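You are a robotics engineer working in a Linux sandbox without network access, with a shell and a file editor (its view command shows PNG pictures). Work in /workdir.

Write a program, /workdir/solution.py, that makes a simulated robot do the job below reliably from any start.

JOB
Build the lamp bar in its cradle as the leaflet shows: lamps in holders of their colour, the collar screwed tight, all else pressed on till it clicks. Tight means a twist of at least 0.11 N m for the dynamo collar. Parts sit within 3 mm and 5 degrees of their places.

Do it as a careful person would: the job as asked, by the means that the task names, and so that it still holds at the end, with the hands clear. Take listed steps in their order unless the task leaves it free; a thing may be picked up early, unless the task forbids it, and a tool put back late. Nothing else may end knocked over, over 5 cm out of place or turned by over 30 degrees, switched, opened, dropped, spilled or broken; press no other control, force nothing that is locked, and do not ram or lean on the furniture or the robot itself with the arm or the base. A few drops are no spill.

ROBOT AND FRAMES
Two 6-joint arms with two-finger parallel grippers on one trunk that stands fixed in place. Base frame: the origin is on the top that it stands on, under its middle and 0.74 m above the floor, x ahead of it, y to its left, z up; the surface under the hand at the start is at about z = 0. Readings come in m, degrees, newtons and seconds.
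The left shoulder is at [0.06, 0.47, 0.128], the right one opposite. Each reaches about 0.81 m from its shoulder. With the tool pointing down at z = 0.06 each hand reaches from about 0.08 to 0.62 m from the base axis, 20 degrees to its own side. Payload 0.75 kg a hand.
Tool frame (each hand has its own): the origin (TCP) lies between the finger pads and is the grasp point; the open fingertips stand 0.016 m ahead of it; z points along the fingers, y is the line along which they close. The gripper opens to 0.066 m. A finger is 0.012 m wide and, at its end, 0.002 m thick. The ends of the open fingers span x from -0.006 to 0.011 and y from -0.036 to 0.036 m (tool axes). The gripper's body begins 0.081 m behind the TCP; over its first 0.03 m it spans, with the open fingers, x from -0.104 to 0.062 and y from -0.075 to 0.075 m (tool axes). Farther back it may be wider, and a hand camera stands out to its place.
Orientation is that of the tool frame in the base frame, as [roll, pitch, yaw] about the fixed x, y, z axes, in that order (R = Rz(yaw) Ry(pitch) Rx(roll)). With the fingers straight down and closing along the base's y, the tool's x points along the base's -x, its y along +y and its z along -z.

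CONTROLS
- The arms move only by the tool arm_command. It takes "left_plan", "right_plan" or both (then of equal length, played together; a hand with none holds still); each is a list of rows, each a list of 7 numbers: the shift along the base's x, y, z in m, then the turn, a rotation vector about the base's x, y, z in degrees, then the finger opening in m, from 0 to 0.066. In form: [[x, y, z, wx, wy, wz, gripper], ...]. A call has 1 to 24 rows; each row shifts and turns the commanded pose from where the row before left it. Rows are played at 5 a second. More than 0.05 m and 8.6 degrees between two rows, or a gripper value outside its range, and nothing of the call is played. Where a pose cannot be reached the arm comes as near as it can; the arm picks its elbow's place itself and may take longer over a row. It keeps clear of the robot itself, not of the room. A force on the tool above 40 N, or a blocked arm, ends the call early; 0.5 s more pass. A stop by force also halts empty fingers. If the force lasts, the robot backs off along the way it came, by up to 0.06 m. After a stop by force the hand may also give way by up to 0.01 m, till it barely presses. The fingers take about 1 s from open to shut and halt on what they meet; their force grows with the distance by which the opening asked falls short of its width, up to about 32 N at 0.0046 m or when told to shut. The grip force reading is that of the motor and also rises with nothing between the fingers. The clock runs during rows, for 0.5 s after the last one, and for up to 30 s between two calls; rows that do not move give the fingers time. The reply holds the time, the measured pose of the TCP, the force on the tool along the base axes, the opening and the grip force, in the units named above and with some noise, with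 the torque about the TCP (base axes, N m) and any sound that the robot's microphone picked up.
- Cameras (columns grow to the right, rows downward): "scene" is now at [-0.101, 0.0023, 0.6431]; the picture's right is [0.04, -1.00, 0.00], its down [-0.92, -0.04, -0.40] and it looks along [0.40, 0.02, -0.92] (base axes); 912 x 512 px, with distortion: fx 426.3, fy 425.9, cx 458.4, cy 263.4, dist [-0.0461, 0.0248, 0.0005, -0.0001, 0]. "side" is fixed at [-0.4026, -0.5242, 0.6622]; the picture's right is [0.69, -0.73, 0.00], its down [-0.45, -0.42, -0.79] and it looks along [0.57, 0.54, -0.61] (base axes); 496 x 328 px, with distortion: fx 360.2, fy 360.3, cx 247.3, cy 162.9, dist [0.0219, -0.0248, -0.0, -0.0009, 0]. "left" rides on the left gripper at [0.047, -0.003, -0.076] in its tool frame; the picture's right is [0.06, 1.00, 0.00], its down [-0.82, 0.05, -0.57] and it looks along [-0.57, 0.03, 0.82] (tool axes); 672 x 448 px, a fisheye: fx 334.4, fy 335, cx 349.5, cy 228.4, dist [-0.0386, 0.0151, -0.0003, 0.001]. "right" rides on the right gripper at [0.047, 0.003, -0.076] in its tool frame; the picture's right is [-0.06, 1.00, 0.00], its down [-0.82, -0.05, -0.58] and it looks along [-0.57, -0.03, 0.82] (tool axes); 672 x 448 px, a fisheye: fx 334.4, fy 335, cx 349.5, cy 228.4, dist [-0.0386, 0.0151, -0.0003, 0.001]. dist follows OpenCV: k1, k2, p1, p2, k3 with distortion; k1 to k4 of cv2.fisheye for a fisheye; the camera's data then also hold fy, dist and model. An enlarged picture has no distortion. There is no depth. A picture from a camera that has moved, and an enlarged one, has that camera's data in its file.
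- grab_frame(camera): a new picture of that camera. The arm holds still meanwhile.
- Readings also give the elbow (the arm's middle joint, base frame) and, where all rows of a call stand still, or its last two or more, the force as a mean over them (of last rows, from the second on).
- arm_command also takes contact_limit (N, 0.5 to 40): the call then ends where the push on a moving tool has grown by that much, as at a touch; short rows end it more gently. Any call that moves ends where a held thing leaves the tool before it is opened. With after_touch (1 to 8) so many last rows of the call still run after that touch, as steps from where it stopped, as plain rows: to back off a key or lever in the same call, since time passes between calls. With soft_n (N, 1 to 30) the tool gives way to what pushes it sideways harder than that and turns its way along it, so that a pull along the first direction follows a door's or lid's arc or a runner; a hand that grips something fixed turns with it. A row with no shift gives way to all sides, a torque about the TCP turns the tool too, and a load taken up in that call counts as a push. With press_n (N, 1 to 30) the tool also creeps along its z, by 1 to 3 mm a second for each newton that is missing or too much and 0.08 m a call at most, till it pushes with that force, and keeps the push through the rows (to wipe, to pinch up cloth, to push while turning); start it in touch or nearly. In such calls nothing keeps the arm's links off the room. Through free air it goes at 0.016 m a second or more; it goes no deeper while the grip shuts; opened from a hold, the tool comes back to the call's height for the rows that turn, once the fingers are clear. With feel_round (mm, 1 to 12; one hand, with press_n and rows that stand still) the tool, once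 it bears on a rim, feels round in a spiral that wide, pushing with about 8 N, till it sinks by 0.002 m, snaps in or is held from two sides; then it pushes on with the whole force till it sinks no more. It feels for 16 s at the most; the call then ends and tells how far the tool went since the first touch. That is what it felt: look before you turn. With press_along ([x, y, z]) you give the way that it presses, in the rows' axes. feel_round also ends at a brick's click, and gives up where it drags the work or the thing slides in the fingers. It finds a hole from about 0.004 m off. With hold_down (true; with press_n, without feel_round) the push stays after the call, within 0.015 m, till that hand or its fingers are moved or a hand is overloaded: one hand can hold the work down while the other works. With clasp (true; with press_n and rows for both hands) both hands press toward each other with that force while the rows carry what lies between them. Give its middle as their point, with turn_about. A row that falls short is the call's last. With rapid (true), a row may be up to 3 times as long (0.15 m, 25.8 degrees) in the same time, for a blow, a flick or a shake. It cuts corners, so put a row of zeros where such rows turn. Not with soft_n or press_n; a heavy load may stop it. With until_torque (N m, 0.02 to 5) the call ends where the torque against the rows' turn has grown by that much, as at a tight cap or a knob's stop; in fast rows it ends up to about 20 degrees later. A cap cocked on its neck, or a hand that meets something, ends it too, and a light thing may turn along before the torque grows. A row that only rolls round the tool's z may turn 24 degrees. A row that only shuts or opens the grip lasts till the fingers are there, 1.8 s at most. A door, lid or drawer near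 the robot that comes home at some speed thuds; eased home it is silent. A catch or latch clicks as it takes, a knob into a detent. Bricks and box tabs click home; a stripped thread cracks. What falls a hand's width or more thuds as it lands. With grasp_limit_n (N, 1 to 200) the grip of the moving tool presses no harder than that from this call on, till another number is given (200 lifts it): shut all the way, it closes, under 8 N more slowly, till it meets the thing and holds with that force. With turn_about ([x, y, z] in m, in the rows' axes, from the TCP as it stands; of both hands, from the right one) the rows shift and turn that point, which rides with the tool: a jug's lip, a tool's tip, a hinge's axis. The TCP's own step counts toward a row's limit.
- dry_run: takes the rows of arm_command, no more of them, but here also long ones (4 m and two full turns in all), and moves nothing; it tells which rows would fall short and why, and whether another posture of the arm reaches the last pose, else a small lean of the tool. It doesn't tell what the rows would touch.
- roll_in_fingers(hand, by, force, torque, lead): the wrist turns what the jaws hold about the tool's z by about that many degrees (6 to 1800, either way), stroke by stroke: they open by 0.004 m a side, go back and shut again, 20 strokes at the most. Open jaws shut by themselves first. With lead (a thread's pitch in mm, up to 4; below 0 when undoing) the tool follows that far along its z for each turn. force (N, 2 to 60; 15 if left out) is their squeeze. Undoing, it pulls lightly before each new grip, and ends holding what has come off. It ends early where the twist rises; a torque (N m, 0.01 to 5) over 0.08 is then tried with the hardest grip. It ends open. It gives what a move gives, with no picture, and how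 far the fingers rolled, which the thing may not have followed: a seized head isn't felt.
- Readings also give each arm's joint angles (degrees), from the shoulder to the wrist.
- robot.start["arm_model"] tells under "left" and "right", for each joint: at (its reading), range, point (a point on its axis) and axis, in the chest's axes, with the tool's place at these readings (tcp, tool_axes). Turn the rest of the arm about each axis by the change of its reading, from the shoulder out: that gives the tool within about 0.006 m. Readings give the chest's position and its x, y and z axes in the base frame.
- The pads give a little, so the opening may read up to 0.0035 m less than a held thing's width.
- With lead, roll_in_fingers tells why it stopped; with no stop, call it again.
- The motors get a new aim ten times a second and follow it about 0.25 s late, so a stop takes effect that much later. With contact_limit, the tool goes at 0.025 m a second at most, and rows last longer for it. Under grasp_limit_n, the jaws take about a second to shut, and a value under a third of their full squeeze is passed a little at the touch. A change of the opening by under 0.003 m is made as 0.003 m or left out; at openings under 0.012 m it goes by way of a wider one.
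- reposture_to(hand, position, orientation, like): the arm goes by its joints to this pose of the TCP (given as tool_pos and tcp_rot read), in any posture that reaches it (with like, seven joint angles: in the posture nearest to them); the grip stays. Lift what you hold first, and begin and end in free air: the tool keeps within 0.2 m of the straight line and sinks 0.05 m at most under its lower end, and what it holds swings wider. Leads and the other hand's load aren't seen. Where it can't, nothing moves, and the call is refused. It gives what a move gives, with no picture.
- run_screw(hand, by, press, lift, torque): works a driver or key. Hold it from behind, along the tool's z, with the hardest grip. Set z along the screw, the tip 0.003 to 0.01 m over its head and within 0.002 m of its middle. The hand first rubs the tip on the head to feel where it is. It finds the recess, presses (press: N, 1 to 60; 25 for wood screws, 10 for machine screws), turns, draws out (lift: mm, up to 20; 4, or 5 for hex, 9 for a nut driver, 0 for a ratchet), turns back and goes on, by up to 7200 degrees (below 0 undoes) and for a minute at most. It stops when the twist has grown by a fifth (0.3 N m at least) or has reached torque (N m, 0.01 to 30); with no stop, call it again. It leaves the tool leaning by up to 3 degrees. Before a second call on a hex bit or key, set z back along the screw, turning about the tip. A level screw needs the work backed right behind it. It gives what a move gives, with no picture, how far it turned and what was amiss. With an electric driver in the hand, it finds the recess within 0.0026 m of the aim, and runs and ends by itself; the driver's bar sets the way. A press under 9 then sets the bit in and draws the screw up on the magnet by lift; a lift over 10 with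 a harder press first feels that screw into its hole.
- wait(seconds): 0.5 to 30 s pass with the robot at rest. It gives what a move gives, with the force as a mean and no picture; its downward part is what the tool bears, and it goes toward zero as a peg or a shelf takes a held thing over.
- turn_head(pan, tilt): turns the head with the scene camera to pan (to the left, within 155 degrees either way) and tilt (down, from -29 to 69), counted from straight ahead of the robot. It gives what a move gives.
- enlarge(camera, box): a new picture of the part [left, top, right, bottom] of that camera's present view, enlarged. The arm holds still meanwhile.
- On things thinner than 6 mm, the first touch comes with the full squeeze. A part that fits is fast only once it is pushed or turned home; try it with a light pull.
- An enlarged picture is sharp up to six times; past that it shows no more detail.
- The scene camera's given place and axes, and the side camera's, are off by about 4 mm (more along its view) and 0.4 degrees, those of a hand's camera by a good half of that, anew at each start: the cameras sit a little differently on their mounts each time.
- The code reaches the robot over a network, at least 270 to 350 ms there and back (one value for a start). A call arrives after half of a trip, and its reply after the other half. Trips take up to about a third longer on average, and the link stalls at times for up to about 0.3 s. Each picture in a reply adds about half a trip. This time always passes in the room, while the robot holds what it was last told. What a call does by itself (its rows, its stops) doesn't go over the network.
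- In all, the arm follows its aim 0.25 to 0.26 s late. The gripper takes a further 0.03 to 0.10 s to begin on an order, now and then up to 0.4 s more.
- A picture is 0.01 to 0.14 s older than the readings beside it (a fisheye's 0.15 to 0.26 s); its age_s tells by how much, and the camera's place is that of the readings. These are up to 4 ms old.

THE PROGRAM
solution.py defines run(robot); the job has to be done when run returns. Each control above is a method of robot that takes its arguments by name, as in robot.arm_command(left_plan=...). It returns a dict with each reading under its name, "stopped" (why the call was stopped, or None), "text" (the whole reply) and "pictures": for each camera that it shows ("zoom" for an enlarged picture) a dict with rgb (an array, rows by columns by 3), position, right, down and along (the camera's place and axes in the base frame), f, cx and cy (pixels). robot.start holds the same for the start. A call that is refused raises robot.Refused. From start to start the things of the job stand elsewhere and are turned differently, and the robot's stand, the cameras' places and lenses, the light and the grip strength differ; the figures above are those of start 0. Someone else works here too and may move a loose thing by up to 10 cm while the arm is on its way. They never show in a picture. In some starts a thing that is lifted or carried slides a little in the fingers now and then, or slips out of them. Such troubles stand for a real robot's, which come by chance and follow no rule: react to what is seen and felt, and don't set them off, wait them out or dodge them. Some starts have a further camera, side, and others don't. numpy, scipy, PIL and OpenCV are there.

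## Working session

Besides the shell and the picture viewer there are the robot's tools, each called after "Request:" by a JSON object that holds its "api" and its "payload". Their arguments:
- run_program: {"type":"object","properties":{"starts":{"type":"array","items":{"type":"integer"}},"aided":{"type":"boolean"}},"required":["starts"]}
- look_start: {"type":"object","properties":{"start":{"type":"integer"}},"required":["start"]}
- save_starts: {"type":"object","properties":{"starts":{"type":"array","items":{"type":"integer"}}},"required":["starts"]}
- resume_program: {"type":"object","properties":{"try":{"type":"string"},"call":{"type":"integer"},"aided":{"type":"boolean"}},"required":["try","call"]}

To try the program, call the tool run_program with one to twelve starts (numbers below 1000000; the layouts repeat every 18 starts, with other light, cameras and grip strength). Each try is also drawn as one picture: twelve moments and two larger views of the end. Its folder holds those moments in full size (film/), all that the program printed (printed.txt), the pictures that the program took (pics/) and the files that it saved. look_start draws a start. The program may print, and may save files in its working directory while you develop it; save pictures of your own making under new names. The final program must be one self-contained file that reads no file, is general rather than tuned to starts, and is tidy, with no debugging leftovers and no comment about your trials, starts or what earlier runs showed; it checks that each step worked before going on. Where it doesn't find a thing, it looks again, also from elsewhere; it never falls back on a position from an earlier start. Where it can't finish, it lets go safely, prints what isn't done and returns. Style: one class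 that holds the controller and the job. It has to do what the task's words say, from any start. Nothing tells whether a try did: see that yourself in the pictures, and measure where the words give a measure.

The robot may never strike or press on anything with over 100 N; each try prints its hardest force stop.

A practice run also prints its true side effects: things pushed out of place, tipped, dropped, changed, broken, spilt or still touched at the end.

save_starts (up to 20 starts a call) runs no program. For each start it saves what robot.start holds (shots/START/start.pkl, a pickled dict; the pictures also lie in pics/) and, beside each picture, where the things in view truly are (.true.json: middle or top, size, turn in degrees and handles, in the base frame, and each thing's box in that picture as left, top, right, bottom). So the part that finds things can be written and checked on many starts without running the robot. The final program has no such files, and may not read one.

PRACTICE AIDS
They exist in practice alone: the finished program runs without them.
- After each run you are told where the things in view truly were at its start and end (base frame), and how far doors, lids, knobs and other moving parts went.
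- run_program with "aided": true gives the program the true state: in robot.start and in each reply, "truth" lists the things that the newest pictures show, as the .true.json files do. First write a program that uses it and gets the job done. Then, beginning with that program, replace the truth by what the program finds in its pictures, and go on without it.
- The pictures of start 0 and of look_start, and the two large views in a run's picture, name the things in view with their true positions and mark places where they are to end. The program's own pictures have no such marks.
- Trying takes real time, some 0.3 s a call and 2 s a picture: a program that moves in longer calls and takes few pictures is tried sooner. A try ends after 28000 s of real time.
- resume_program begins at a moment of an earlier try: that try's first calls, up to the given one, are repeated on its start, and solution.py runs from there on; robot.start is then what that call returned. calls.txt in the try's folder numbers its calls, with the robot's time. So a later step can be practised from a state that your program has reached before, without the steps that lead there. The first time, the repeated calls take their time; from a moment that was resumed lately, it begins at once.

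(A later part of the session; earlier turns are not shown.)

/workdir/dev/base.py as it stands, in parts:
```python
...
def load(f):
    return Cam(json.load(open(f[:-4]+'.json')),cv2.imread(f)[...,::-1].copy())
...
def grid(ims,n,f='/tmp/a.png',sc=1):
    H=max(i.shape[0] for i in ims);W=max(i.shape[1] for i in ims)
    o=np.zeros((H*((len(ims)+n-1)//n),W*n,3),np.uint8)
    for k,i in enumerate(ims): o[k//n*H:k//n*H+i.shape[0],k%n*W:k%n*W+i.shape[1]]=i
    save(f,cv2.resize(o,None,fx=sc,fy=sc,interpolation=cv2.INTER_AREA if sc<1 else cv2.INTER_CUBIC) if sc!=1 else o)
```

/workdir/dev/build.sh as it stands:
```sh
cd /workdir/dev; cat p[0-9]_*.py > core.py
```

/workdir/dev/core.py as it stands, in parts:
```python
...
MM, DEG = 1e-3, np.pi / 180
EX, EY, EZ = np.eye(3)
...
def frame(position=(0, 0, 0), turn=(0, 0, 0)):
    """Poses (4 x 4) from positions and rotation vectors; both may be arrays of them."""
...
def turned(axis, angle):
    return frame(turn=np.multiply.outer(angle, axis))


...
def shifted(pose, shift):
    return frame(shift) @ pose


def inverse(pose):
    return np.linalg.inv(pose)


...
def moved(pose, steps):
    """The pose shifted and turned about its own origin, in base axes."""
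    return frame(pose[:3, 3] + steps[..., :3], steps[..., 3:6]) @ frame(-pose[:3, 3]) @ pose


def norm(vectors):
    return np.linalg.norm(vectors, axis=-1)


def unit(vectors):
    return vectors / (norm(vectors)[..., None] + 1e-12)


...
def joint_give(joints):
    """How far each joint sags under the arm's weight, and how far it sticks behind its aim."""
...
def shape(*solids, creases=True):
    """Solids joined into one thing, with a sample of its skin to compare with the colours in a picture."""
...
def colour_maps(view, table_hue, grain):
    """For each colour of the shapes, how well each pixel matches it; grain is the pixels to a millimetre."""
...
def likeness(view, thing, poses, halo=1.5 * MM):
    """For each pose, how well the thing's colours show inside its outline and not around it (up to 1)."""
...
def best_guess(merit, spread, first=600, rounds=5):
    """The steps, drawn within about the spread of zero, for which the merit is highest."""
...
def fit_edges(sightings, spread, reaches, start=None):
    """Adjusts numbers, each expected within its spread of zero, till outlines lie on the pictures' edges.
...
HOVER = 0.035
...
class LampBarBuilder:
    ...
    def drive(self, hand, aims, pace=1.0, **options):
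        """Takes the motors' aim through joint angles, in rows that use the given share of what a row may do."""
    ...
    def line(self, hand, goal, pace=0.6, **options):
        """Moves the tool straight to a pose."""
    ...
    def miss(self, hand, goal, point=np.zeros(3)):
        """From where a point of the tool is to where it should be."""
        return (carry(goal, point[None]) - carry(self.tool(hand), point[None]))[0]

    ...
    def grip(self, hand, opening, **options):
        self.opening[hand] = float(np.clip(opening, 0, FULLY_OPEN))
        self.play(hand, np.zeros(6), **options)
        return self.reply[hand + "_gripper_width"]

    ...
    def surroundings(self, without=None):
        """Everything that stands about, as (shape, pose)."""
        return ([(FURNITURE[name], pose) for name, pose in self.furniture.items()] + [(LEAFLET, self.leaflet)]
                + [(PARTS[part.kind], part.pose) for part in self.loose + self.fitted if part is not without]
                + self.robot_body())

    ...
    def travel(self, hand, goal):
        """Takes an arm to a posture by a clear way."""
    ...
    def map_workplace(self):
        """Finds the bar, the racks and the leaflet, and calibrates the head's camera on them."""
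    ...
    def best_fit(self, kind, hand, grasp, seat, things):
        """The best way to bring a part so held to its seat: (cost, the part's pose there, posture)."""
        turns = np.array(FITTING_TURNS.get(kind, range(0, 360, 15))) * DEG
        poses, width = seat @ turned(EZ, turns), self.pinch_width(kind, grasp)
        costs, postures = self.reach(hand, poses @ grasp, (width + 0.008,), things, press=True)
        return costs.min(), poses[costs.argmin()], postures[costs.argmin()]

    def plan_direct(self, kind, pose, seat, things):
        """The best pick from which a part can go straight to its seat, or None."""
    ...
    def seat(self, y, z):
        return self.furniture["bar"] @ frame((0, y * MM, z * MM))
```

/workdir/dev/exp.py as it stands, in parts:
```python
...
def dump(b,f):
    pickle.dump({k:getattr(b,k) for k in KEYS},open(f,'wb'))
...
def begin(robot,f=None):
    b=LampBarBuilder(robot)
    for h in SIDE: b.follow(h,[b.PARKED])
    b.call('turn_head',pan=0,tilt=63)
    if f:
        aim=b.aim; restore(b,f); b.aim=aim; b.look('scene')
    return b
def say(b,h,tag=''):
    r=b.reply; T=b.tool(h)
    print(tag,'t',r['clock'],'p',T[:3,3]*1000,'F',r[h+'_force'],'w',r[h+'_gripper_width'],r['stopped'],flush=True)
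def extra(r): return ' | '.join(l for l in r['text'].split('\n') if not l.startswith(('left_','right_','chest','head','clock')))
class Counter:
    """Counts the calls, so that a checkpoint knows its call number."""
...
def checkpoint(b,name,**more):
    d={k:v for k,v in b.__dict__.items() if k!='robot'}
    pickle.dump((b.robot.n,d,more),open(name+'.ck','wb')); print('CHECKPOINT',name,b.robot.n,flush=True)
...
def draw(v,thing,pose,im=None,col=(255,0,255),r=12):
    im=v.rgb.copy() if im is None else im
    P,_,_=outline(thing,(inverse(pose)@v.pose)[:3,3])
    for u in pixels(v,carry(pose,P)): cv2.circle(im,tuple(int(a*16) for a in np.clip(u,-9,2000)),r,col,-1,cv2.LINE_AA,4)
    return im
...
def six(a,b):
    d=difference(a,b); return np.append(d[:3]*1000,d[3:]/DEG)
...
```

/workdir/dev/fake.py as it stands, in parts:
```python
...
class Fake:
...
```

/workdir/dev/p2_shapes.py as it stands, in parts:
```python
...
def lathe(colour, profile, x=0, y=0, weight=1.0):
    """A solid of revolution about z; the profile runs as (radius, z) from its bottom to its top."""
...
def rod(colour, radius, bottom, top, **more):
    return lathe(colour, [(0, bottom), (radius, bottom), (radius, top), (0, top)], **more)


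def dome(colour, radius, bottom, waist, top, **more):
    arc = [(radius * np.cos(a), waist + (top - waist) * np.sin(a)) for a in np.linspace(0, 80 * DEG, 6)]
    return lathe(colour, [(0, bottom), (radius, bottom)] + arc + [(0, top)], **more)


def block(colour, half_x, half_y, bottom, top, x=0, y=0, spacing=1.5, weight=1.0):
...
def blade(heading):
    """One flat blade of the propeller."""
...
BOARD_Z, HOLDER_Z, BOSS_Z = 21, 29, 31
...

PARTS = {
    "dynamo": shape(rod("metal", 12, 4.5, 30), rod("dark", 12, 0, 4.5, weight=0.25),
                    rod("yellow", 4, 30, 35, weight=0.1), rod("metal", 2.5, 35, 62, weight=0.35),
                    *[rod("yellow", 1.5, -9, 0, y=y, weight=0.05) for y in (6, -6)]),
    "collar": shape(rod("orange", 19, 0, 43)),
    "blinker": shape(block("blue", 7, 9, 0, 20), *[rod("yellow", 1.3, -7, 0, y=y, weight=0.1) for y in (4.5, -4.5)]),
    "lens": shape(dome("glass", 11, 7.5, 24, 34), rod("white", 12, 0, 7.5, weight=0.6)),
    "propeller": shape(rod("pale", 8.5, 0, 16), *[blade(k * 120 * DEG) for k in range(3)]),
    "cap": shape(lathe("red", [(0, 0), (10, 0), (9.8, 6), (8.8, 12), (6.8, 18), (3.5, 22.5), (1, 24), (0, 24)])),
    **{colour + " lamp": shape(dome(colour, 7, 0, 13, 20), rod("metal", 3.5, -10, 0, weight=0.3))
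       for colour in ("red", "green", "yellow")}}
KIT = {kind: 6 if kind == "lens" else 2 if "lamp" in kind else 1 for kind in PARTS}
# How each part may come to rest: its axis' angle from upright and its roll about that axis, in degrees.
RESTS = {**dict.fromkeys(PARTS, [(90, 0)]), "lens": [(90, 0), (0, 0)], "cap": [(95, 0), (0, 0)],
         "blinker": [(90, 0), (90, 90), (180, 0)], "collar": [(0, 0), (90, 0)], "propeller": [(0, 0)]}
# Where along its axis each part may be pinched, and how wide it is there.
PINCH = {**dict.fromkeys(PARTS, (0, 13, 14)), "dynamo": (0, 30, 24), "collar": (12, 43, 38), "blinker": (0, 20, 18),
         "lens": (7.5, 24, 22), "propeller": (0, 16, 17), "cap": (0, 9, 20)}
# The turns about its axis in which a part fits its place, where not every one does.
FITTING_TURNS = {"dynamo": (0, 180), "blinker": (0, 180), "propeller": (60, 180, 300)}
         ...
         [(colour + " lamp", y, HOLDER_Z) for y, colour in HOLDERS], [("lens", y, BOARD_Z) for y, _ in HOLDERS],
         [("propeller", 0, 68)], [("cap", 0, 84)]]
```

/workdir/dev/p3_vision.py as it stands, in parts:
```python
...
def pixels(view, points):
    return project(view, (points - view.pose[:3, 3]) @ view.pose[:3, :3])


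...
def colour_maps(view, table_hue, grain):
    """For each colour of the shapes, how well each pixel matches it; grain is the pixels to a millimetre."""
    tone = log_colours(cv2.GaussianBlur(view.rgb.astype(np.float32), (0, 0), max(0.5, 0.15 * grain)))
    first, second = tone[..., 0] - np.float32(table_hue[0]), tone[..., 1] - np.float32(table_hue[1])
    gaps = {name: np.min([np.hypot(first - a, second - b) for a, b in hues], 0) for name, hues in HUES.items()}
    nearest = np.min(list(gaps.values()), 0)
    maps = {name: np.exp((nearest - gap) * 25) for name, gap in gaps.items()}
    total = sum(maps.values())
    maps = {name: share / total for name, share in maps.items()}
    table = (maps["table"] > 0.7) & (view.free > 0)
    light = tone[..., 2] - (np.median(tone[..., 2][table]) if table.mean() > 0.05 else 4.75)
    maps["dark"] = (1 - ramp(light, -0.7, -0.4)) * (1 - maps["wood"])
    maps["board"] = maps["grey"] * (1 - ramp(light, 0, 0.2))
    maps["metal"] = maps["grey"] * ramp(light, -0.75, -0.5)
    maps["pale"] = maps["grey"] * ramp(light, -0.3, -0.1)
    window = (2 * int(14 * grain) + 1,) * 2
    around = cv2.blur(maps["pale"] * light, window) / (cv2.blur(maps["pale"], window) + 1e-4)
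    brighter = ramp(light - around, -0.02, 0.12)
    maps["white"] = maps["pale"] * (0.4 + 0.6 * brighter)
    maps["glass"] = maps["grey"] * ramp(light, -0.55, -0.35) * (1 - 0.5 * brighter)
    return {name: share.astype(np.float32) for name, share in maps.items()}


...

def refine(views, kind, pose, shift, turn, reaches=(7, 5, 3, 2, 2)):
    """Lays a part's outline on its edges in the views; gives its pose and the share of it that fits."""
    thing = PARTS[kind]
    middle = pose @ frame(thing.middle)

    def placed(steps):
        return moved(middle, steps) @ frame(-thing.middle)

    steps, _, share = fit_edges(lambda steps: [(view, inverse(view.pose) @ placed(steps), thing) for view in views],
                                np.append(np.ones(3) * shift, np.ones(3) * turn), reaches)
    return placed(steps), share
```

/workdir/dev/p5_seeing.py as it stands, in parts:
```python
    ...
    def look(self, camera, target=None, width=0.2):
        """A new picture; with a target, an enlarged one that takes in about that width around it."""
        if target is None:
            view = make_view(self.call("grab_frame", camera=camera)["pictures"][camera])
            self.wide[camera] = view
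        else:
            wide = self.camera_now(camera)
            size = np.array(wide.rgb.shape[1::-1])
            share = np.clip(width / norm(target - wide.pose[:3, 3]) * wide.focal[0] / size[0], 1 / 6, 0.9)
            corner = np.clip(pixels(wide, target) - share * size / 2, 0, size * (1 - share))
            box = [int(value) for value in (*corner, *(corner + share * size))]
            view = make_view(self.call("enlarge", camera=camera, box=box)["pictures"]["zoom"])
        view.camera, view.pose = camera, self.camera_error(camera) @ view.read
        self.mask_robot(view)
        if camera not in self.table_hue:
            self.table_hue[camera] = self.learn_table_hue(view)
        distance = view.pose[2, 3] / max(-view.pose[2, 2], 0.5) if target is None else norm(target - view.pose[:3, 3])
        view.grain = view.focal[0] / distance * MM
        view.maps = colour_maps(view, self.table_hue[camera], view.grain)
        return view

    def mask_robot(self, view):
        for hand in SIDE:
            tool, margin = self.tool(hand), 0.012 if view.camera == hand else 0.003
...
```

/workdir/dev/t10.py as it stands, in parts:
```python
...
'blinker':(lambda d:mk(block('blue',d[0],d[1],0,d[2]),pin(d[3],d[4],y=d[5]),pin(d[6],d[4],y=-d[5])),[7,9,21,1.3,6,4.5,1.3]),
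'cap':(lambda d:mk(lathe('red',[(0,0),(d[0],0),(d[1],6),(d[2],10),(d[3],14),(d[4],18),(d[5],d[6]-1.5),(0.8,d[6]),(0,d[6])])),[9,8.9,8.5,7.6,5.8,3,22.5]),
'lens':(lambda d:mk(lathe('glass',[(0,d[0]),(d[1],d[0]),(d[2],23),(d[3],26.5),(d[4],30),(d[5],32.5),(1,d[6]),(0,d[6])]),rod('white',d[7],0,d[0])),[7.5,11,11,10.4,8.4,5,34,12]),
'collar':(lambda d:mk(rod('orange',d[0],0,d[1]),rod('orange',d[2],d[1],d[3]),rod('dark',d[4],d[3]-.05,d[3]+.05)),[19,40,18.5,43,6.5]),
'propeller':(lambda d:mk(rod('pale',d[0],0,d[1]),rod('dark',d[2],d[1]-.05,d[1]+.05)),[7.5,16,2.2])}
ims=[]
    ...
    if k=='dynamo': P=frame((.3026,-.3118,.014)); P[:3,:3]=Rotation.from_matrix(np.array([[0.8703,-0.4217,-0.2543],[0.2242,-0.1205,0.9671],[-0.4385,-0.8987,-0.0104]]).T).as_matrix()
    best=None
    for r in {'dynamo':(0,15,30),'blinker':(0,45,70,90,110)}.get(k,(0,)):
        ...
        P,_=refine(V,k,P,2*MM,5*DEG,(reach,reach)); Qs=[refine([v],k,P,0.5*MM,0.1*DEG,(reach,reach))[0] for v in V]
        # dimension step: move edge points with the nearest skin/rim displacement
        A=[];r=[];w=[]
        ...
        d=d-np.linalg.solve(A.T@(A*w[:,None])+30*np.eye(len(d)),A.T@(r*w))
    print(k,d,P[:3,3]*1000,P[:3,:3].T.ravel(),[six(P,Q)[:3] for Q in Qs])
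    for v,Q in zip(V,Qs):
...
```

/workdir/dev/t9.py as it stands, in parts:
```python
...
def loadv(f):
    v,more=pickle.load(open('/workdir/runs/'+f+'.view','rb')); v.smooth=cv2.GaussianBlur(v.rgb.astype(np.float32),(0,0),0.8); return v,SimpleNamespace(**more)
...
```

View /tmp/a.png

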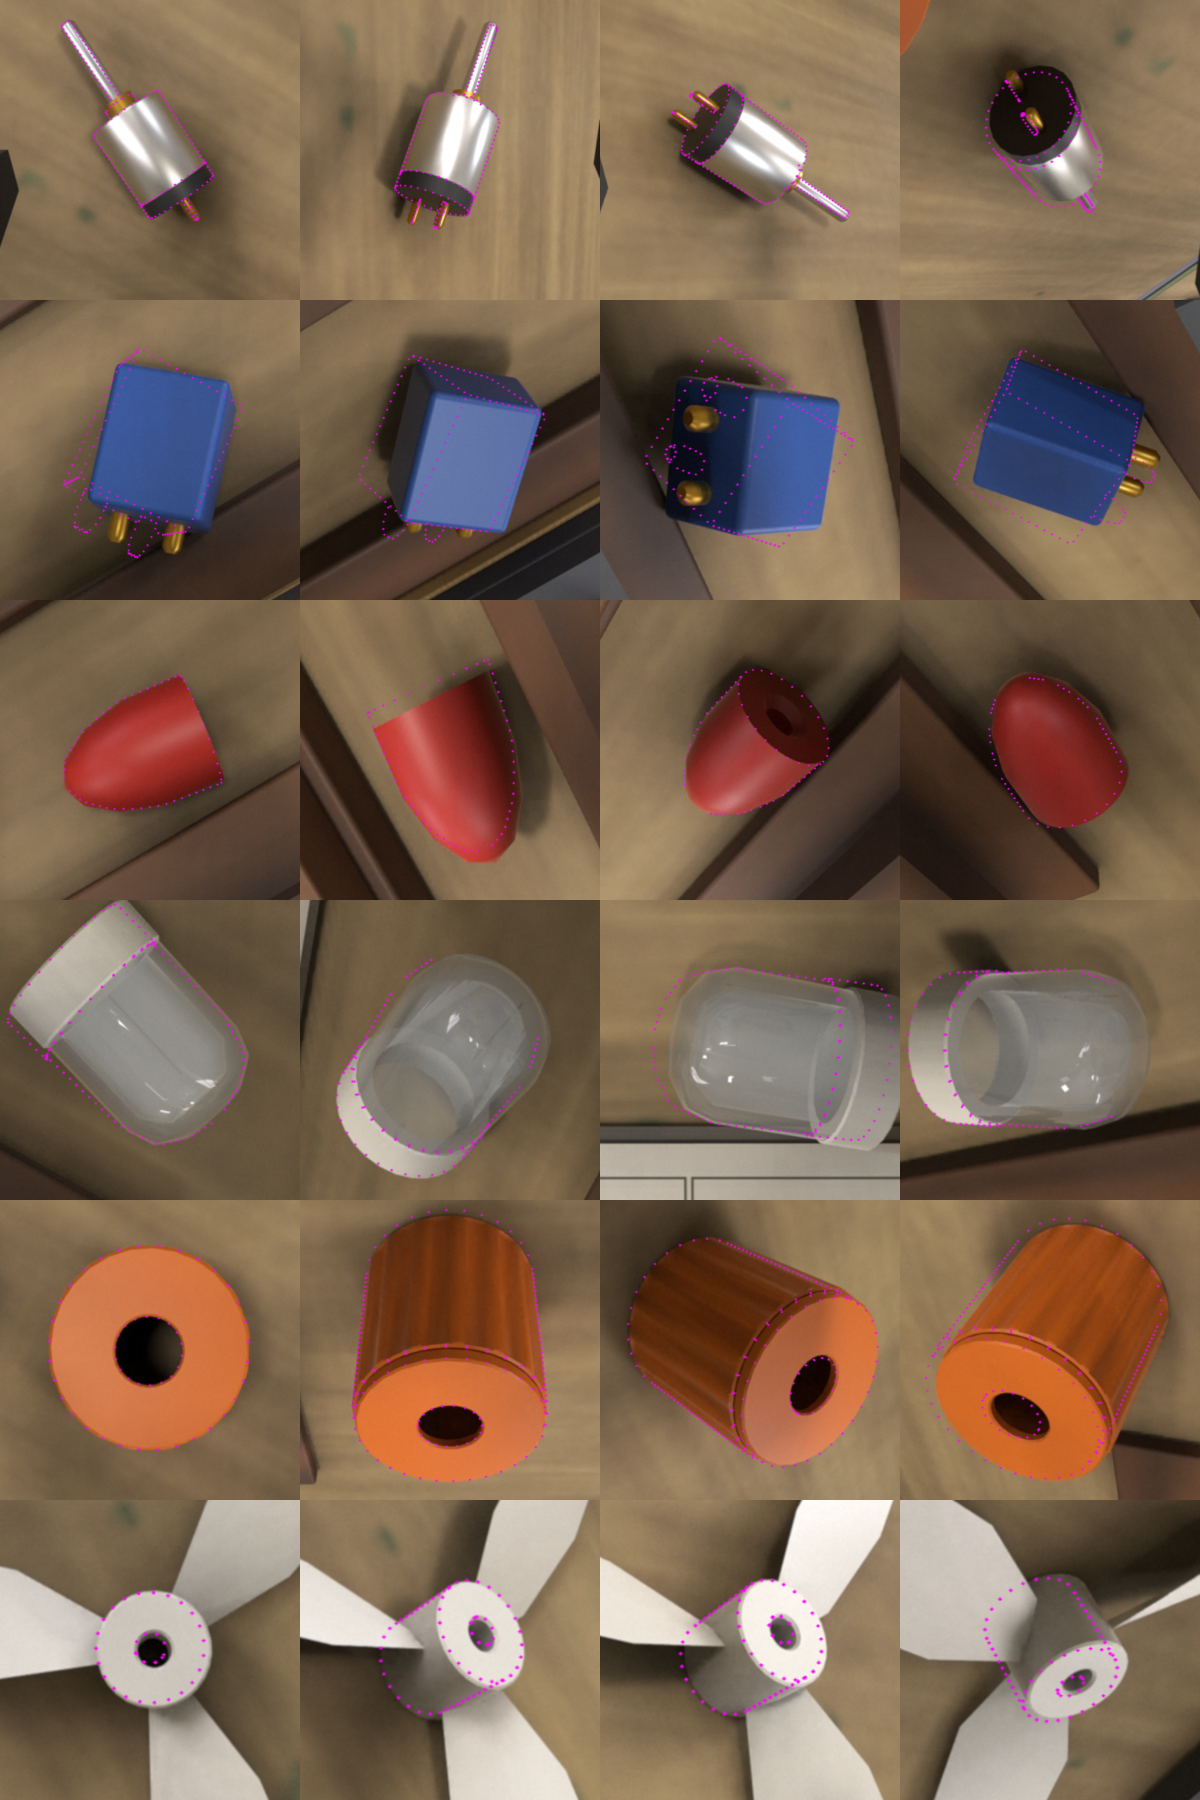

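```bash
cd /workdir/dev; python - <<'E'
s=open('t10.py').read()
a=s.index("    best=None"); b=s.index("        # dimension step")
s=s[:a]+'''    hue=pickle.load(open('/workdir/runs/011_start0/state.pkl','rb'))['table_hue']['right']
    for v in V: v.maps=colour_maps(v,hue,v.grain)
    th=PARTS[k]=shape(*[x for x in f(d).solids]) if k not in('collar','propeller') else PARTS[k]
    if k=='blinker': P=P@turned(EZ,90*DEG)
    mid=frame(th.middle)
    def pl(st,j): return frame(st[...,6+3*j:9+3*j])@moved(P@mid,st[...,:6])@inverse(mid)
    for rep in range(4):
        st,me=best_guess(lambda st:sum(likeness(v,th,pl(st,j),0.7*MM) for j,v in enumerate(V)),np.array([1.5*MM]*3+[(12 if k in('blinker','dynamo') else 3)*DEG]*3+[1*MM]*12)*0.8**rep,first=1500,rounds=7)
        P=moved(P@mid,st[:6])@inverse(mid)
    Qs=[shifted(P,st[6+3*j:9+3*j]) for j in range(4)]
    for it,reach in enumerate((8,6,4,3,3,2,2)):
        th=f(d); PARTS[k].solids=th.solids; PARTS[k].gap=th.gap
        def sg(n): return [(v,inverse(v.pose)@shifted(moved(Q,np.append(np.zeros(3),n[:3])),n[3+3*j:6+3*j]),th) for j,(v,Q) in enumerate(zip(V,Qs))]
        n=fit_edges(sg,[3*DEG]*3+[0.3*MM]*12,(reach,reach))[0]
        Qs=[shifted(moved(Q,np.append(np.zeros(3),n[:3])),n[3+3*j:6+3*j]) for j,Q in enumerate(Qs)]
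'''+s[b:]
s=s.replace("rod('pale',d[0],0,d[1]),rod('dark',d[2],d[1]-.05,d[1]+.05)),[7.5,16,2.2]","rod('pale',d[0],0,d[1]),rod('dark',d[2],d[1]-.05,d[1]+.05)),[9,16,2.7]").replace("[9,8.9,8.5,7.6,5.8,3,22.5]","[9,8.9,8.5,7.6,5.8,3,22]")
s=s.replace("print(k,d,P[:3,3]*1000,P[:3,:3].T.ravel(),[six(P,Q)[:3] for Q in Qs])","print(k,d.round(1),Qs[0][:3,:3].T.ravel().round(2),[(Q[:3,3]*1000).round(1) for Q in Qs])")
open('t10.py','w').write(s)
E
OMP_NUM_THREADS=1 timeout 570 python t10.py dynamo blinker cap lens
```

```text
dynamo [ 4.9 29.8  4.9 34.7  1.5 61.1  0.8  8.   6.   0.8] [ 0.89 -0.44  0.11 -0.09  0.06  0.99 -0.44 -0.9   0.01] [array([ 302.9, -311.3,   14.3]), array([ 303.9, -311.7,   15.1]), array([ 302.2, -311.9,   14.2]), array([ 304.2, -312.4,   13.4])]
blinker [ 6.5  8.8 21.1  1.3  5.   4.5  1.3] [ 0.3   0.    0.95 -0.64 -0.74  0.2   0.71 -0.67 -0.22] [array([ 218.1, -122.8,   14.1]), array([ 218.5, -122.6,   13.8]), array([ 218.9, -121.5,   15. ]), array([ 218.2, -121.4,   13.3])]
cap [ 8.9  8.9  8.9  7.8  6.5  3.3 22.9] [-0.16 -0.02 -0.99  0.98 -0.13 -0.15 -0.12 -0.99  0.04] [array([244.6,  -3. ,   8.7]), array([245.2,  -4.9,   9. ]), array([244.2,  -2.1,   8.6]), array([243.2,  -4. ,   8.8])]
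lens [ 7.7 11.9 11.3 11.   9.4  5.6 33.1 12.3] [-0.02 -0.   -1.    0.95 -0.32 -0.02 -0.32 -0.95  0.01] [array([390.3, 105.3,  14.4]), array([388.4, 105.4,  13.6]), array([388.1, 106.7,  15. ]), array([389.8, 104.1,  13.9])]
```

View /tmp/a.png

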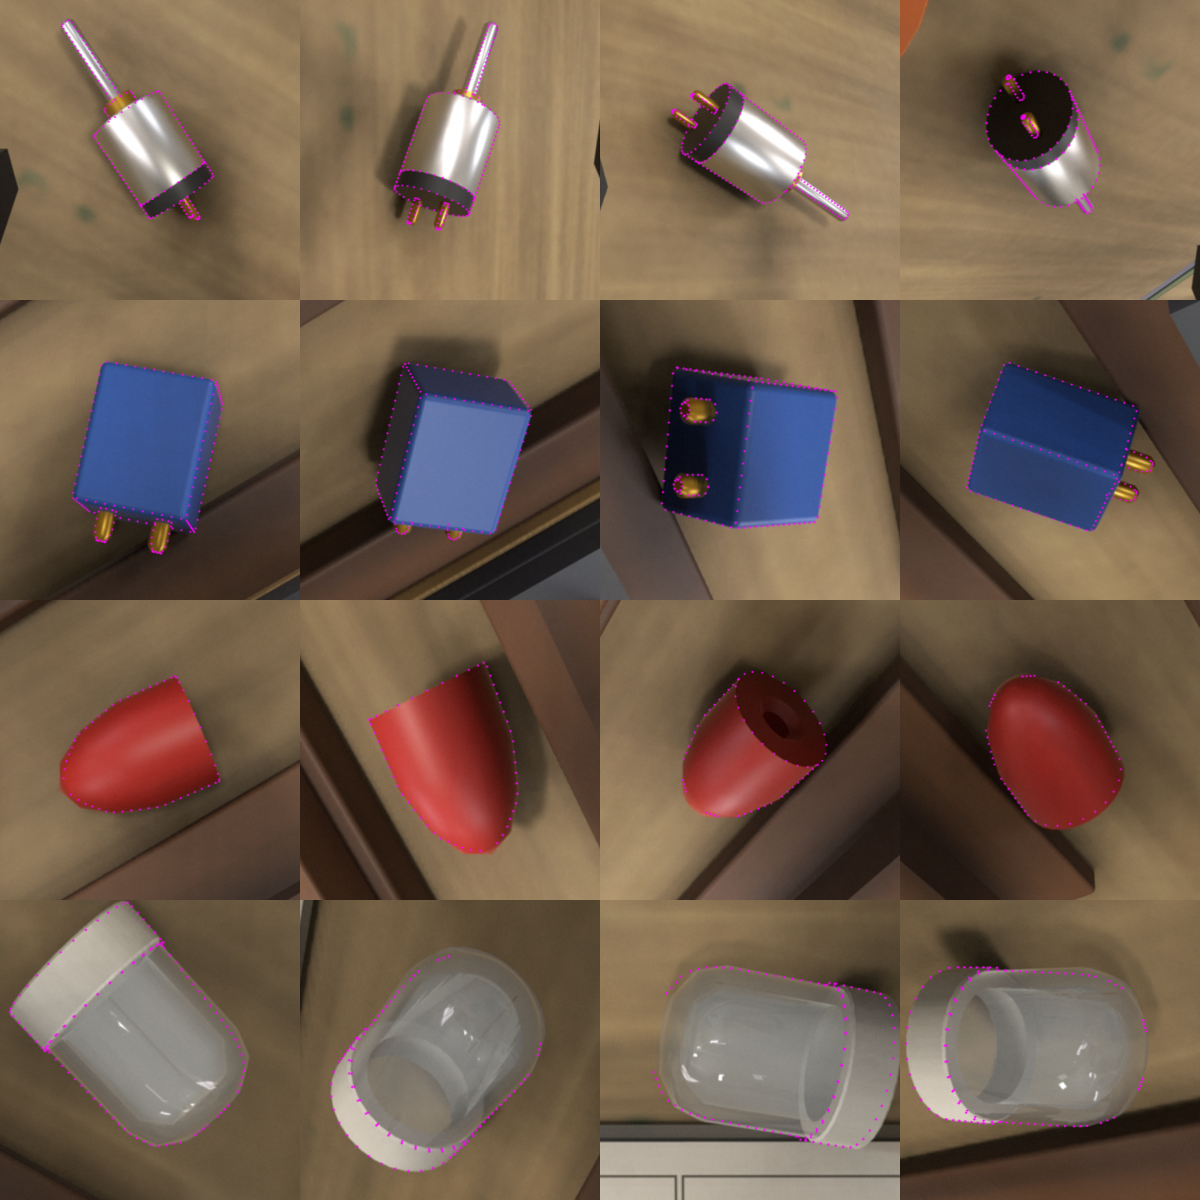

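```bash
cd /workdir/dev; python - <<'E'
s=open('p2_shapes.py').read()
a=s.index('PARTS = {'); b=s.index('KIT = ')
s=s[:a]+'''PARTS = {
    "dynamo": shape(rod("metal", 12, 5, 30), rod("dark", 12, 0, 5, weight=0.25),
                    rod("brass", 4.5, 30, 34, weight=0.1), rod("metal", 2, 34, 62, weight=0.35),
                    *[rod("brass", 1.6, -8.5, 0, y=y, weight=0.1) for y in (6, -6)]),
    "collar": shape(lathe("orange", [(0, 0), (19, 0), (19, 40), (18.6, 43), (0, 43)]),
                    rod("dark", 6.2, 43, 43.05, weight=0.2), rod("dark", 14, -0.05, 0, weight=0.2)),
    "blinker": shape(block("blue", 6.8, 8.8, 0, 21.6),
                     *[rod("brass", 1.4, -5, 0, y=y, weight=0.15) for y in (4.5, -4.5)]),
    "lens": shape(dome("glass", 11.5, 8, 24, 34), rod("white", 12, 0, 8, weight=0.6)),
    "propeller": shape(rod("pale", 9, 0, 16), rod("dark", 2.6, 16, 16.05, weight=0.02),
                       *[blade(k * 120 * DEG) for k in range(3)]),
    "cap": shape(lathe("red", [(0, 0), (9, 0), (8.9, 9), (7.9, 14), (6.3, 18), (3.3, 21.5), (0.8, 23), (0, 23)])),
    **{colour + " lamp": shape(dome(colour, 7, 0, 13, 20), rod("metal", 3.5, -10, 0, weight=0.3))
       for colour in ("red", "green", "yellow")}}
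'''+s[b:]
s=s.replace('''"collar": (12, 43, 38), "blinker": (0, 20, 18),
         "lens": (7.5, 24, 22), "propeller": (0, 16, 17), "cap": (0, 9, 20)}''','''"collar": (20, 43, 38), "blinker": (0, 21, 18),
         "lens": (8, 24, 23), "propeller": (9, 16, 18), "cap": (0, 11, 18)}''')
s+='''# How far above its seat a part first comes up against something.
ENTRY = {**dict.fromkeys(PARTS, 10), "dynamo": 9, "collar": 71, "blinker": 5, "lens": 28, "propeller": 25, "cap": 9}
'''
s=s.replace("\n\n# How far above","\n# How far above").replace('("cap", 0, 84)]]\n\n','("cap", 0, 84)]]\n')
open('p2_shapes.py','w').write(s.rstrip('\n')+'\n\n')
s=open('p3_vision.py').read()
s=s.replace('''    maps["board"] =''','''    maps["brass"] = maps["yellow"] + maps["orange"]
    maps["board"] =''')
s=s.replace('''

def refine(views''','''

def locate(views, kind, pose, doubts, search=True):
    """A part's pose in the views; each doubt is a shift and a turn about its middle by which it may be off.

    Gives the pose, how well its colours match and the share of its outline that lies on edges.
    """
    thing, doubts = PARTS[kind], np.asarray(doubts)
    middle, spread = pose @ frame(thing.middle), np.ones(len(doubts))

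    def placed(steps):
        return moved(middle, steps @ doubts) @ frame(-thing.middle)

    def colours(steps):
        return np.mean([likeness(view, thing, placed(steps), 1 * MM) for view in views], 0)

    steps = best_guess(colours, spread, first=400)[0] if search else None
    steps, _, share = fit_edges(lambda steps: [(view, inverse(view.pose) @ placed(steps), thing) for view in views],
                                spread, (6, 4, 3, 2, 2), steps)
    return placed(steps), colours(steps), share


def doubts(shifts=(), turns=()):
    return np.array([[*shift, 0, 0, 0] for shift in shifts] + [[0, 0, 0, *turn] for turn in turns])


def refine(views''')
open('p3_vision.py','w').write(s)
s=open('p5_seeing.py').read()
s=s.replace('''        view.maps = colour_maps(view, self.table_hue[camera], view.grain)
''','''        view.maps = colour_maps(view, self.table_hue[camera], view.grain)
        if view.grain > 5:
            view.blur = view.grain / 5
            view.smooth = cv2.GaussianBlur(view.smooth, (0, 0), 0.6 * view.blur)
''')
open('p5_seeing.py','w').write(s)
E
cat > p7_job.py <<'E'

    # ------------------------------------------------------------ handling a part

    def relax(self, hand):
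        """Puts the motors' aim where the arm stands, so that it presses on nothing."""
        joints = self.joints(hand)
        self.drive(hand, [joints - joint_give(joints)[0]])

    def lower(self, hand, goal, heights, point=np.zeros(3), tolerance=0.8 * MM):
        """Comes down to a pose, pausing at heights above it till a point of the tool is over its place."""
        for height in heights:
            for attempt in range(4):
                self.line(hand, shifted(goal, (height - 0.3 * MM * attempt) * EZ), pace=0.4)
                if norm(self.miss(hand, goal, point)[:2]) < tolerance:
                    break

    def sight(self, hand, part):
        """Where the hand's camera sees a part that is expected below it."""
        thing, axis = PARTS[part.kind], part.pose[:3, 2]
        view = self.look(hand, (part.pose @ [*thing.middle, 1])[:3], 3 * norm(thing.hull - thing.middle).max())
        level = unit(np.cross(EZ, axis)) if abs(axis[2]) < 0.7 else EY
        turns = [1 * DEG * level, 5 * DEG * np.cross(axis, level)] + [5 * DEG * axis] * (part.kind in FITTING_TURNS)
        pose, colours, share = locate([view], part.kind, part.pose, doubts(np.diag([3, 3, 1.5]) * MM, turns))
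        self.trace("sight", view, part.kind, pose, part.pose, colours, share)
        return pose

    def take(self, part, pick):
        hand, kind = pick.hand, part.kind
        self.opening[hand] = pick.opening
        self.travel(hand, self.posture(hand, shifted(part.pose @ pick.grasp, HOVER * EZ), pick.posture))
        part.pose = self.sight(hand, part)
        goal = part.pose @ pick.grasp
        self.lower(hand, goal, [0.012], tolerance=2 * MM)
        self.line(hand, goal, pace=0.25)
        self.trace("down", self.miss(hand, goal) / MM, self.reply[hand + "_force"])
        self.relax(hand)
        width = self.grip(hand, 0)
        grasp = pick.grasp @ frame((inverse(goal) @ self.tool(hand))[:3, 3] * [1, 0, 1])
        self.trace("shut", width, self.miss(hand, goal) / MM)
        self.loose.remove(part)
        self.held = SimpleNamespace(hand=hand, kind=kind, in_hand=inverse(grasp), width=width)
        self.line(hand, shifted(self.tool(hand), HOVER * EZ))

    def measure_hold(self):
        held = self.held
        tool = self.tool(held.hand)
        pose, thing = tool @ held.in_hand, PARTS[held.kind]
        middle = (pose @ [*thing.middle, 1])[:3]
        views = [self.look(camera, middle, max(0.07, 2.5 * norm(thing.hull - thing.middle).max())) for camera in (held.hand, "scene")]
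        turns = [3 * DEG * tool[:3, 1]] + [4 * DEG * pose[:3, 2]] * (held.kind in ("dynamo", "propeller"))
        found, colours, share = locate(views, held.kind, pose, doubts(tool[:3, :3].T * [[2 * MM], [0.4 * MM], [2 * MM]], turns))
        for view in views:
            self.trace("hold", view, held.kind, found, pose, colours, share)
        held.in_hand = inverse(tool) @ found

    def bring(self, seat):
        held = self.held
        hand, entry = held.hand, ENTRY[held.kind] * MM
        cost, place, posture = self.best_fit(held.kind, hand, inverse(held.in_hand), seat, self.surroundings())
        self.trace("bring", cost, posture / DEG)
        self.travel(hand, self.posture(hand, shifted(place @ inverse(held.in_hand), (entry + 0.01) * EZ), posture))
        self.measure_hold()
        return place

    def trace(self, *args):
        pass
E
cat >> exp.py <<'E'
def trace(self,tag,*a):
    if a and hasattr(a[0],'rgb'):
        v,k,pose,prior=a[:4]; th=PARTS[k]; im=draw(v,th,pose,r=int(10+v.grain)); u=pixels(v,(pose@[*th.middle,1])[:3])
        r=int(v.grain*1000*min(1.5*norm(th.hull-th.middle).max(),0.06))+5; im=cv2.getRectSubPix(im,(2*r,2*r),tuple(map(float,np.clip(u,0,v.rgb.shape[1::-1]))))
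        tile(im,f'{len(TILES)} {tag}'); print(f'  #{len(TILES)-1}',tag,v.camera,k,six(prior@frame(th.middle),pose@frame(th.middle)).round(1),*[np.round(x,2) for x in a[4:]],flush=True)
    else: print(' ',round(self.reply['clock']),tag,*[np.round(x,3 if np.ndim(x)==0 else 1) if isinstance(x,(float,np.ndarray,list)) else x for x in a],flush=True)
TILES=[]
def tile(im,txt='',n=6,w=260):
    im=cv2.resize(im,(w,w),interpolation=cv2.INTER_AREA); cv2.putText(im,txt,(2,14),0,0.5,(255,255,0)); TILES.append(im)
    k0=(len(TILES)-1)//36*36; T=TILES[k0:]; o=np.zeros((w*((len(T)+n-1)//n),w*n,3),np.uint8)
    for k,i in enumerate(T): o[k//n*w:k//n*w+w,k%n*w:k%n*w+w]=i
    cv2.imwrite(f't{k0//36}.png',o[...,::-1])
LampBarBuilder.trace=trace
def push(b,place,zs,log='push.pkl'):
    h=b.held.hand; G=place@inverse(b.held.in_hand); tip=b.held.in_hand[:3,3]; L=[]
    for z in zs:
        b.line(h,shifted(G,z*MM*EZ),pace=0.3,free=False); r=b.reply; hd=extra(r).partition('heard')[2]
        print(z,'miss',b.miss(h,G,tip)*1000,'ang',six(b.tool(h),G)[3:].round(1),'F',r[h+'_force'],r[h+'_gripper_width'],hd,r['stopped'] or '')
        L.append((h,b.aim[h],b.joints(h),r[h+'_force'],r[h+'_wrist_torque']))
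        if hd or r['stopped']: break
    pickle.dump(L,open(log,'wb')); return hd
def peek(b,cam,p,w=0.1):
    v=b.look(cam,p,w); H,W=v.rgb.shape[:2]; tile(v.rgb[:,(W-H)//2:(W+H)//2],cam); return v
E
sh build.sh; cat > ../solution.py <<'E'
import sys; sys.path.insert(0,'/workdir/dev')
from exp import *
def run(robot):
    b=begin(Counter(robot),'/workdir/runs/011_start0/state.pkl')
    P=frame((.3029,-.3115,.012)); P[:3,:3]=Rotation.from_matrix(np.array([[0.89,-0.44,0.11],[-0.09,0.06,0.99],[-0.44,-0.9,0.0]]).T).as_matrix()
    p=SimpleNamespace(kind='dynamo',pose=P); b.loose.append(p); S=b.seat(0,BOSS_Z)
    pk=b.plan_direct(p.kind,p.pose,S,b.surroundings(p)); print(pk.hand,pk.cost,pk.posture/DEG,pk.grasp)
    b.take(p,pk); place=b.bring(S); h=pk.hand
    checkpoint(b,'a',place=place)
    b.lower(h,place@inverse(b.held.in_hand),[0.014,0.011],b.held.in_hand[:3,3],0.6*MM)
    peek(b,h,S[:3,3]); peek(b,'scene',S[:3,3])
    push(b,place,[8,6,4,2,0,-3,-6,-9,-12,-15,-18,-21,-24])
    peek(b,h,S[:3,3]); peek(b,'scene',S[:3,3])
    checkpoint(b,'b',place=place)
E
```

```text
(no output)
```

Request:
{"api": "run_program", "payload": {"starts": [0]}}

```text
start 0: the program ran to its end; ended at 56 s after 39 calls; force stops 0; side effects: nl dynamo is still touched; picture: runs/015_start0/film.png
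truly, at the start (base frame, m): dynamo middle [0.286, -0.333, 0.012], turned -116.0 degrees; dynamo collar middle [0.322, -0.232, 0.021], turned 105.0 degrees; blinker block middle [0.218, -0.125, 0.012], turned 50.0 degrees; red lamp middle [0.377, -0.019, 0.007], turned -158.0 degrees; green lamp middle [0.383, 0.028, 0.007], turned -51.0 degrees; yellow lamp middle [0.305, 0.321, 0.013], turned 18.0 degrees; yellow lamp middle [0.379, 0.221, 0.007], turned 155.0 degrees; green lamp middle [0.319, 0.383, 0.007], turned -101.0 degrees; red lamp middle [0.239, 0.114, 0.007], turned -145.0 degrees; lamp lens middle [0.378, 0.094, 0.012], turned -107.0 degrees; lamp lens middle [0.144, 0.267, 0.012], turned 90.0 degrees; lamp lens middle [0.239, 0.441, 0.012], turned -38.0 degrees; lamp lens middle [0.256, 0.374, 0.012], turned -89.0 degrees; lamp lens middle [0.368, 0.437, 0.012], turned -124.0 degrees; lamp lens middle [0.23, 0.203, 0.012], turned 125.0 degrees; propeller middle [0.047, -0.3, 0.008], turned -71.0 degrees
truly, at the end (base frame, m): dynamo middle [0.171, 0.047, 0.062], turned -85.0 degrees; dynamo collar middle [0.322, -0.232, 0.021], turned 105.0 degrees; blinker block middle [0.218, -0.125, 0.012], turned 50.0 degrees; red lamp middle [0.377, -0.019, 0.007], turned -158.0 degrees; green lamp middle [0.383, 0.028, 0.007], turned -51.0 degrees; yellow lamp middle [0.305, 0.321, 0.013], turned 18.0 degrees; yellow lamp middle [0.379, 0.221, 0.007], turned 155.0 degrees; green lamp middle [0.319, 0.383, 0.007], turned -101.0 degrees; red lamp middle [0.239, 0.114, 0.007], turned -145.0 degrees; lamp lens middle [0.378, 0.094, 0.012], turned -107.0 degrees; lamp lens middle [0.144, 0.267, 0.012], turned 90.0 degrees; lamp lens middle [0.239, 0.441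, 0.012], turned -38.0 degrees; lamp lens middle [0.256, 0.374, 0.012], turned -89.0 degrees; lamp lens middle [0.368, 0.437, 0.012], turned -124.0 degrees; lamp lens middle [0.23, 0.203, 0.012], turned 125.0 degrees; propeller middle [0.047, -0.3, 0.008], turned -71.0 degrees
right 1.2935166420802668 [  9.27  -8.08 156.69  80.31  29.04  57.39] [[ 0.07  0.99 -0.09  0.  ]
 [ 0.61 -0.11 -0.78  0.01]
 [-0.79  0.   -0.62  0.02]
 [ 0.    0.    0.    1.  ]]
  #0 sight right dynamo [ 1.8 -1.3  2.9  1.1  2.9 -0.3] 0.69 0.33
  15 down [ 1.  -0.4  0.5] [ 1.1 -0.6  2.1]
  18 shut 0.023 [ 1.5 -0.2  1.4]
  19 bring 0.797 [ 74.3  17.7 119.3 -35.9 -12.4  33.1]
  #1 hold right dynamo [ 0.5  1.8 -1.3 -0.3 -0.  -6.9] 0.31 0.24
  #2 hold scene dynamo [ 0.5  1.8 -1.3 -0.3 -0.  -6.9] 0.31 0.24
CHECKPOINT a 15
8 miss [-0.09  1.39 -7.52] ang [ 0.2 -0.3  0.1] F [-0.4, -2.2, 2.2] 0.0229  
6 miss [ 0.1   0.19 -6.15] ang [ 0.1 -0.6  0.2] F [-0.6, -4.7, 3.9] 0.0229  
4 miss [-0.21 -0.87 -6.25] ang [-0.3 -0.2  0.1] F [-0.5, -2.8, 5.6] 0.0229  
2 miss [-0.2  -0.87 -6.18] ang [-0.4 -0.3  0.1] F [0.2, -3.1, 5.0] 0.0229  
0 miss [-0.21 -0.99 -6.19] ang [-0.4 -0.5  0.2] F [-1.5, -6.8, 9.2] 0.0229  
-3 miss [-0.37 -2.01 -5.88] ang [-0.8 -0.5  0.4] F [-1.7, -8.2, 11.7] 0.0229  
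-6 miss [-0.39 -2.78 -5.74] ang [-1.  -0.6  0.5] F [-1.4, -7.5, 13.5] 0.0229  
-9 miss [-0.12 -4.38 -4.94] ang [-1.6 -0.6 -0.1] F [-0.6, -7.6, 14.6] 0.0229  
-12 miss [-0.21 -6.27 -4.02] ang [-2.2 -0.3  0.2] F [-0.6, -4.7, 14.8] 0.0229  
-15 miss [-0.31 -6.7  -3.81] ang [-2.3 -0.3  0. ] F [-1.4, -8.3, 17.0] 0.0229  
-18 miss [-0.38 -7.77 -3.39] ang [-2.7 -0.2  0.3] F [-1.2, -10.8, 18.1] 0.0229  
-21 miss [-0.42 -8.71 -2.6 ] ang [-3.1  0.1  0.3] F [-1.0, -9.5, 19.1] 0.0229  
-24 miss [-0.46 -9.3  -2.25] ang [-3.4  0.2 -0.3] F [-3.4, -11.7, 22.3] 0.0229  
CHECKPOINT b 39
```

View /workdir/runs/015_start0/t0.png

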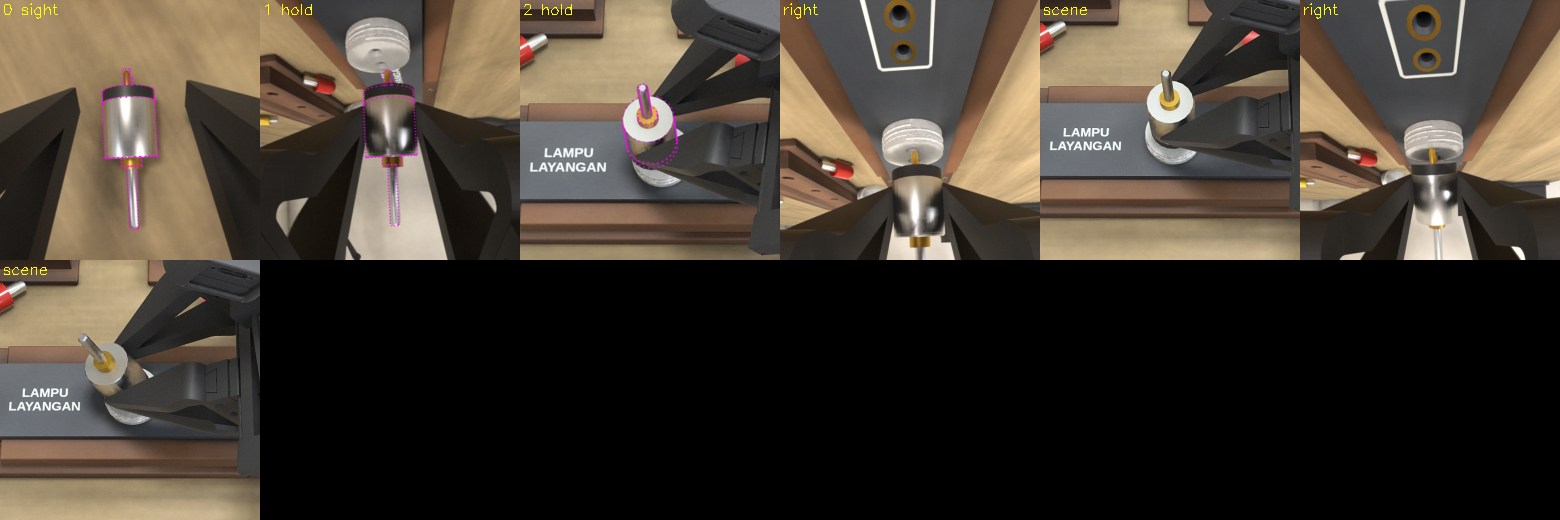

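```bash
cd /workdir/dev; python - <<'E'
from t9 import *
import glob
ims=[]
def crop(im,c,r): return cv2.resize(cv2.getRectSubPix(im,(2*r,2*r),c),(400,400),interpolation=cv2.INTER_CUBIC)
def g(im): return np.uint8(255*(im/255.)**0.6)
for n,c,r in (('dynamo1',(305,450),70),('dynamo2',(260,290),70),('dynamo3',(320,330),70),('blinker0',(315,490),100),('blinker2',(250,380),110),('blinker3',(490,410),100)):
    ims.append(crop(g(loadv('014_start0/'+n)[0].rgb),c,r))
fs=sorted(glob.glob('/workdir/runs/015_start0/pics/*zoom.png')); print(fs)
for i,c,r in ((1,(300,120),110),(3,(370,90),110),(3,(345,390),110)):
    ims.append(crop(cv2.imread(fs[i])[...,::-1].copy(),c,r))
from fake import *
F=Fake(0); b=LampBarBuilder(F); b.map_workplace()
for y in 0,-0.05,0.085:
    p=(b.furniture['bar']@[0,y,0.025,1])[:3]; v=b.look('scene',p,0.1); ims.append(crop(v.rgb,tuple(map(float,pixels(v,p))),80))
grid(ims,4)
E
```

```text
['/workdir/runs/015_start0/pics/008_zoom.png', '/workdir/runs/015_start0/pics/018_zoom.png', '/workdir/runs/015_start0/pics/019_zoom.png', '/workdir/runs/015_start0/pics/029_zoom.png', '/workdir/runs/015_start0/pics/030_zoom.png', '/workdir/runs/015_start0/pics/047_zoom.png', '/workdir/runs/015_start0/pics/048_zoom.png']
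```

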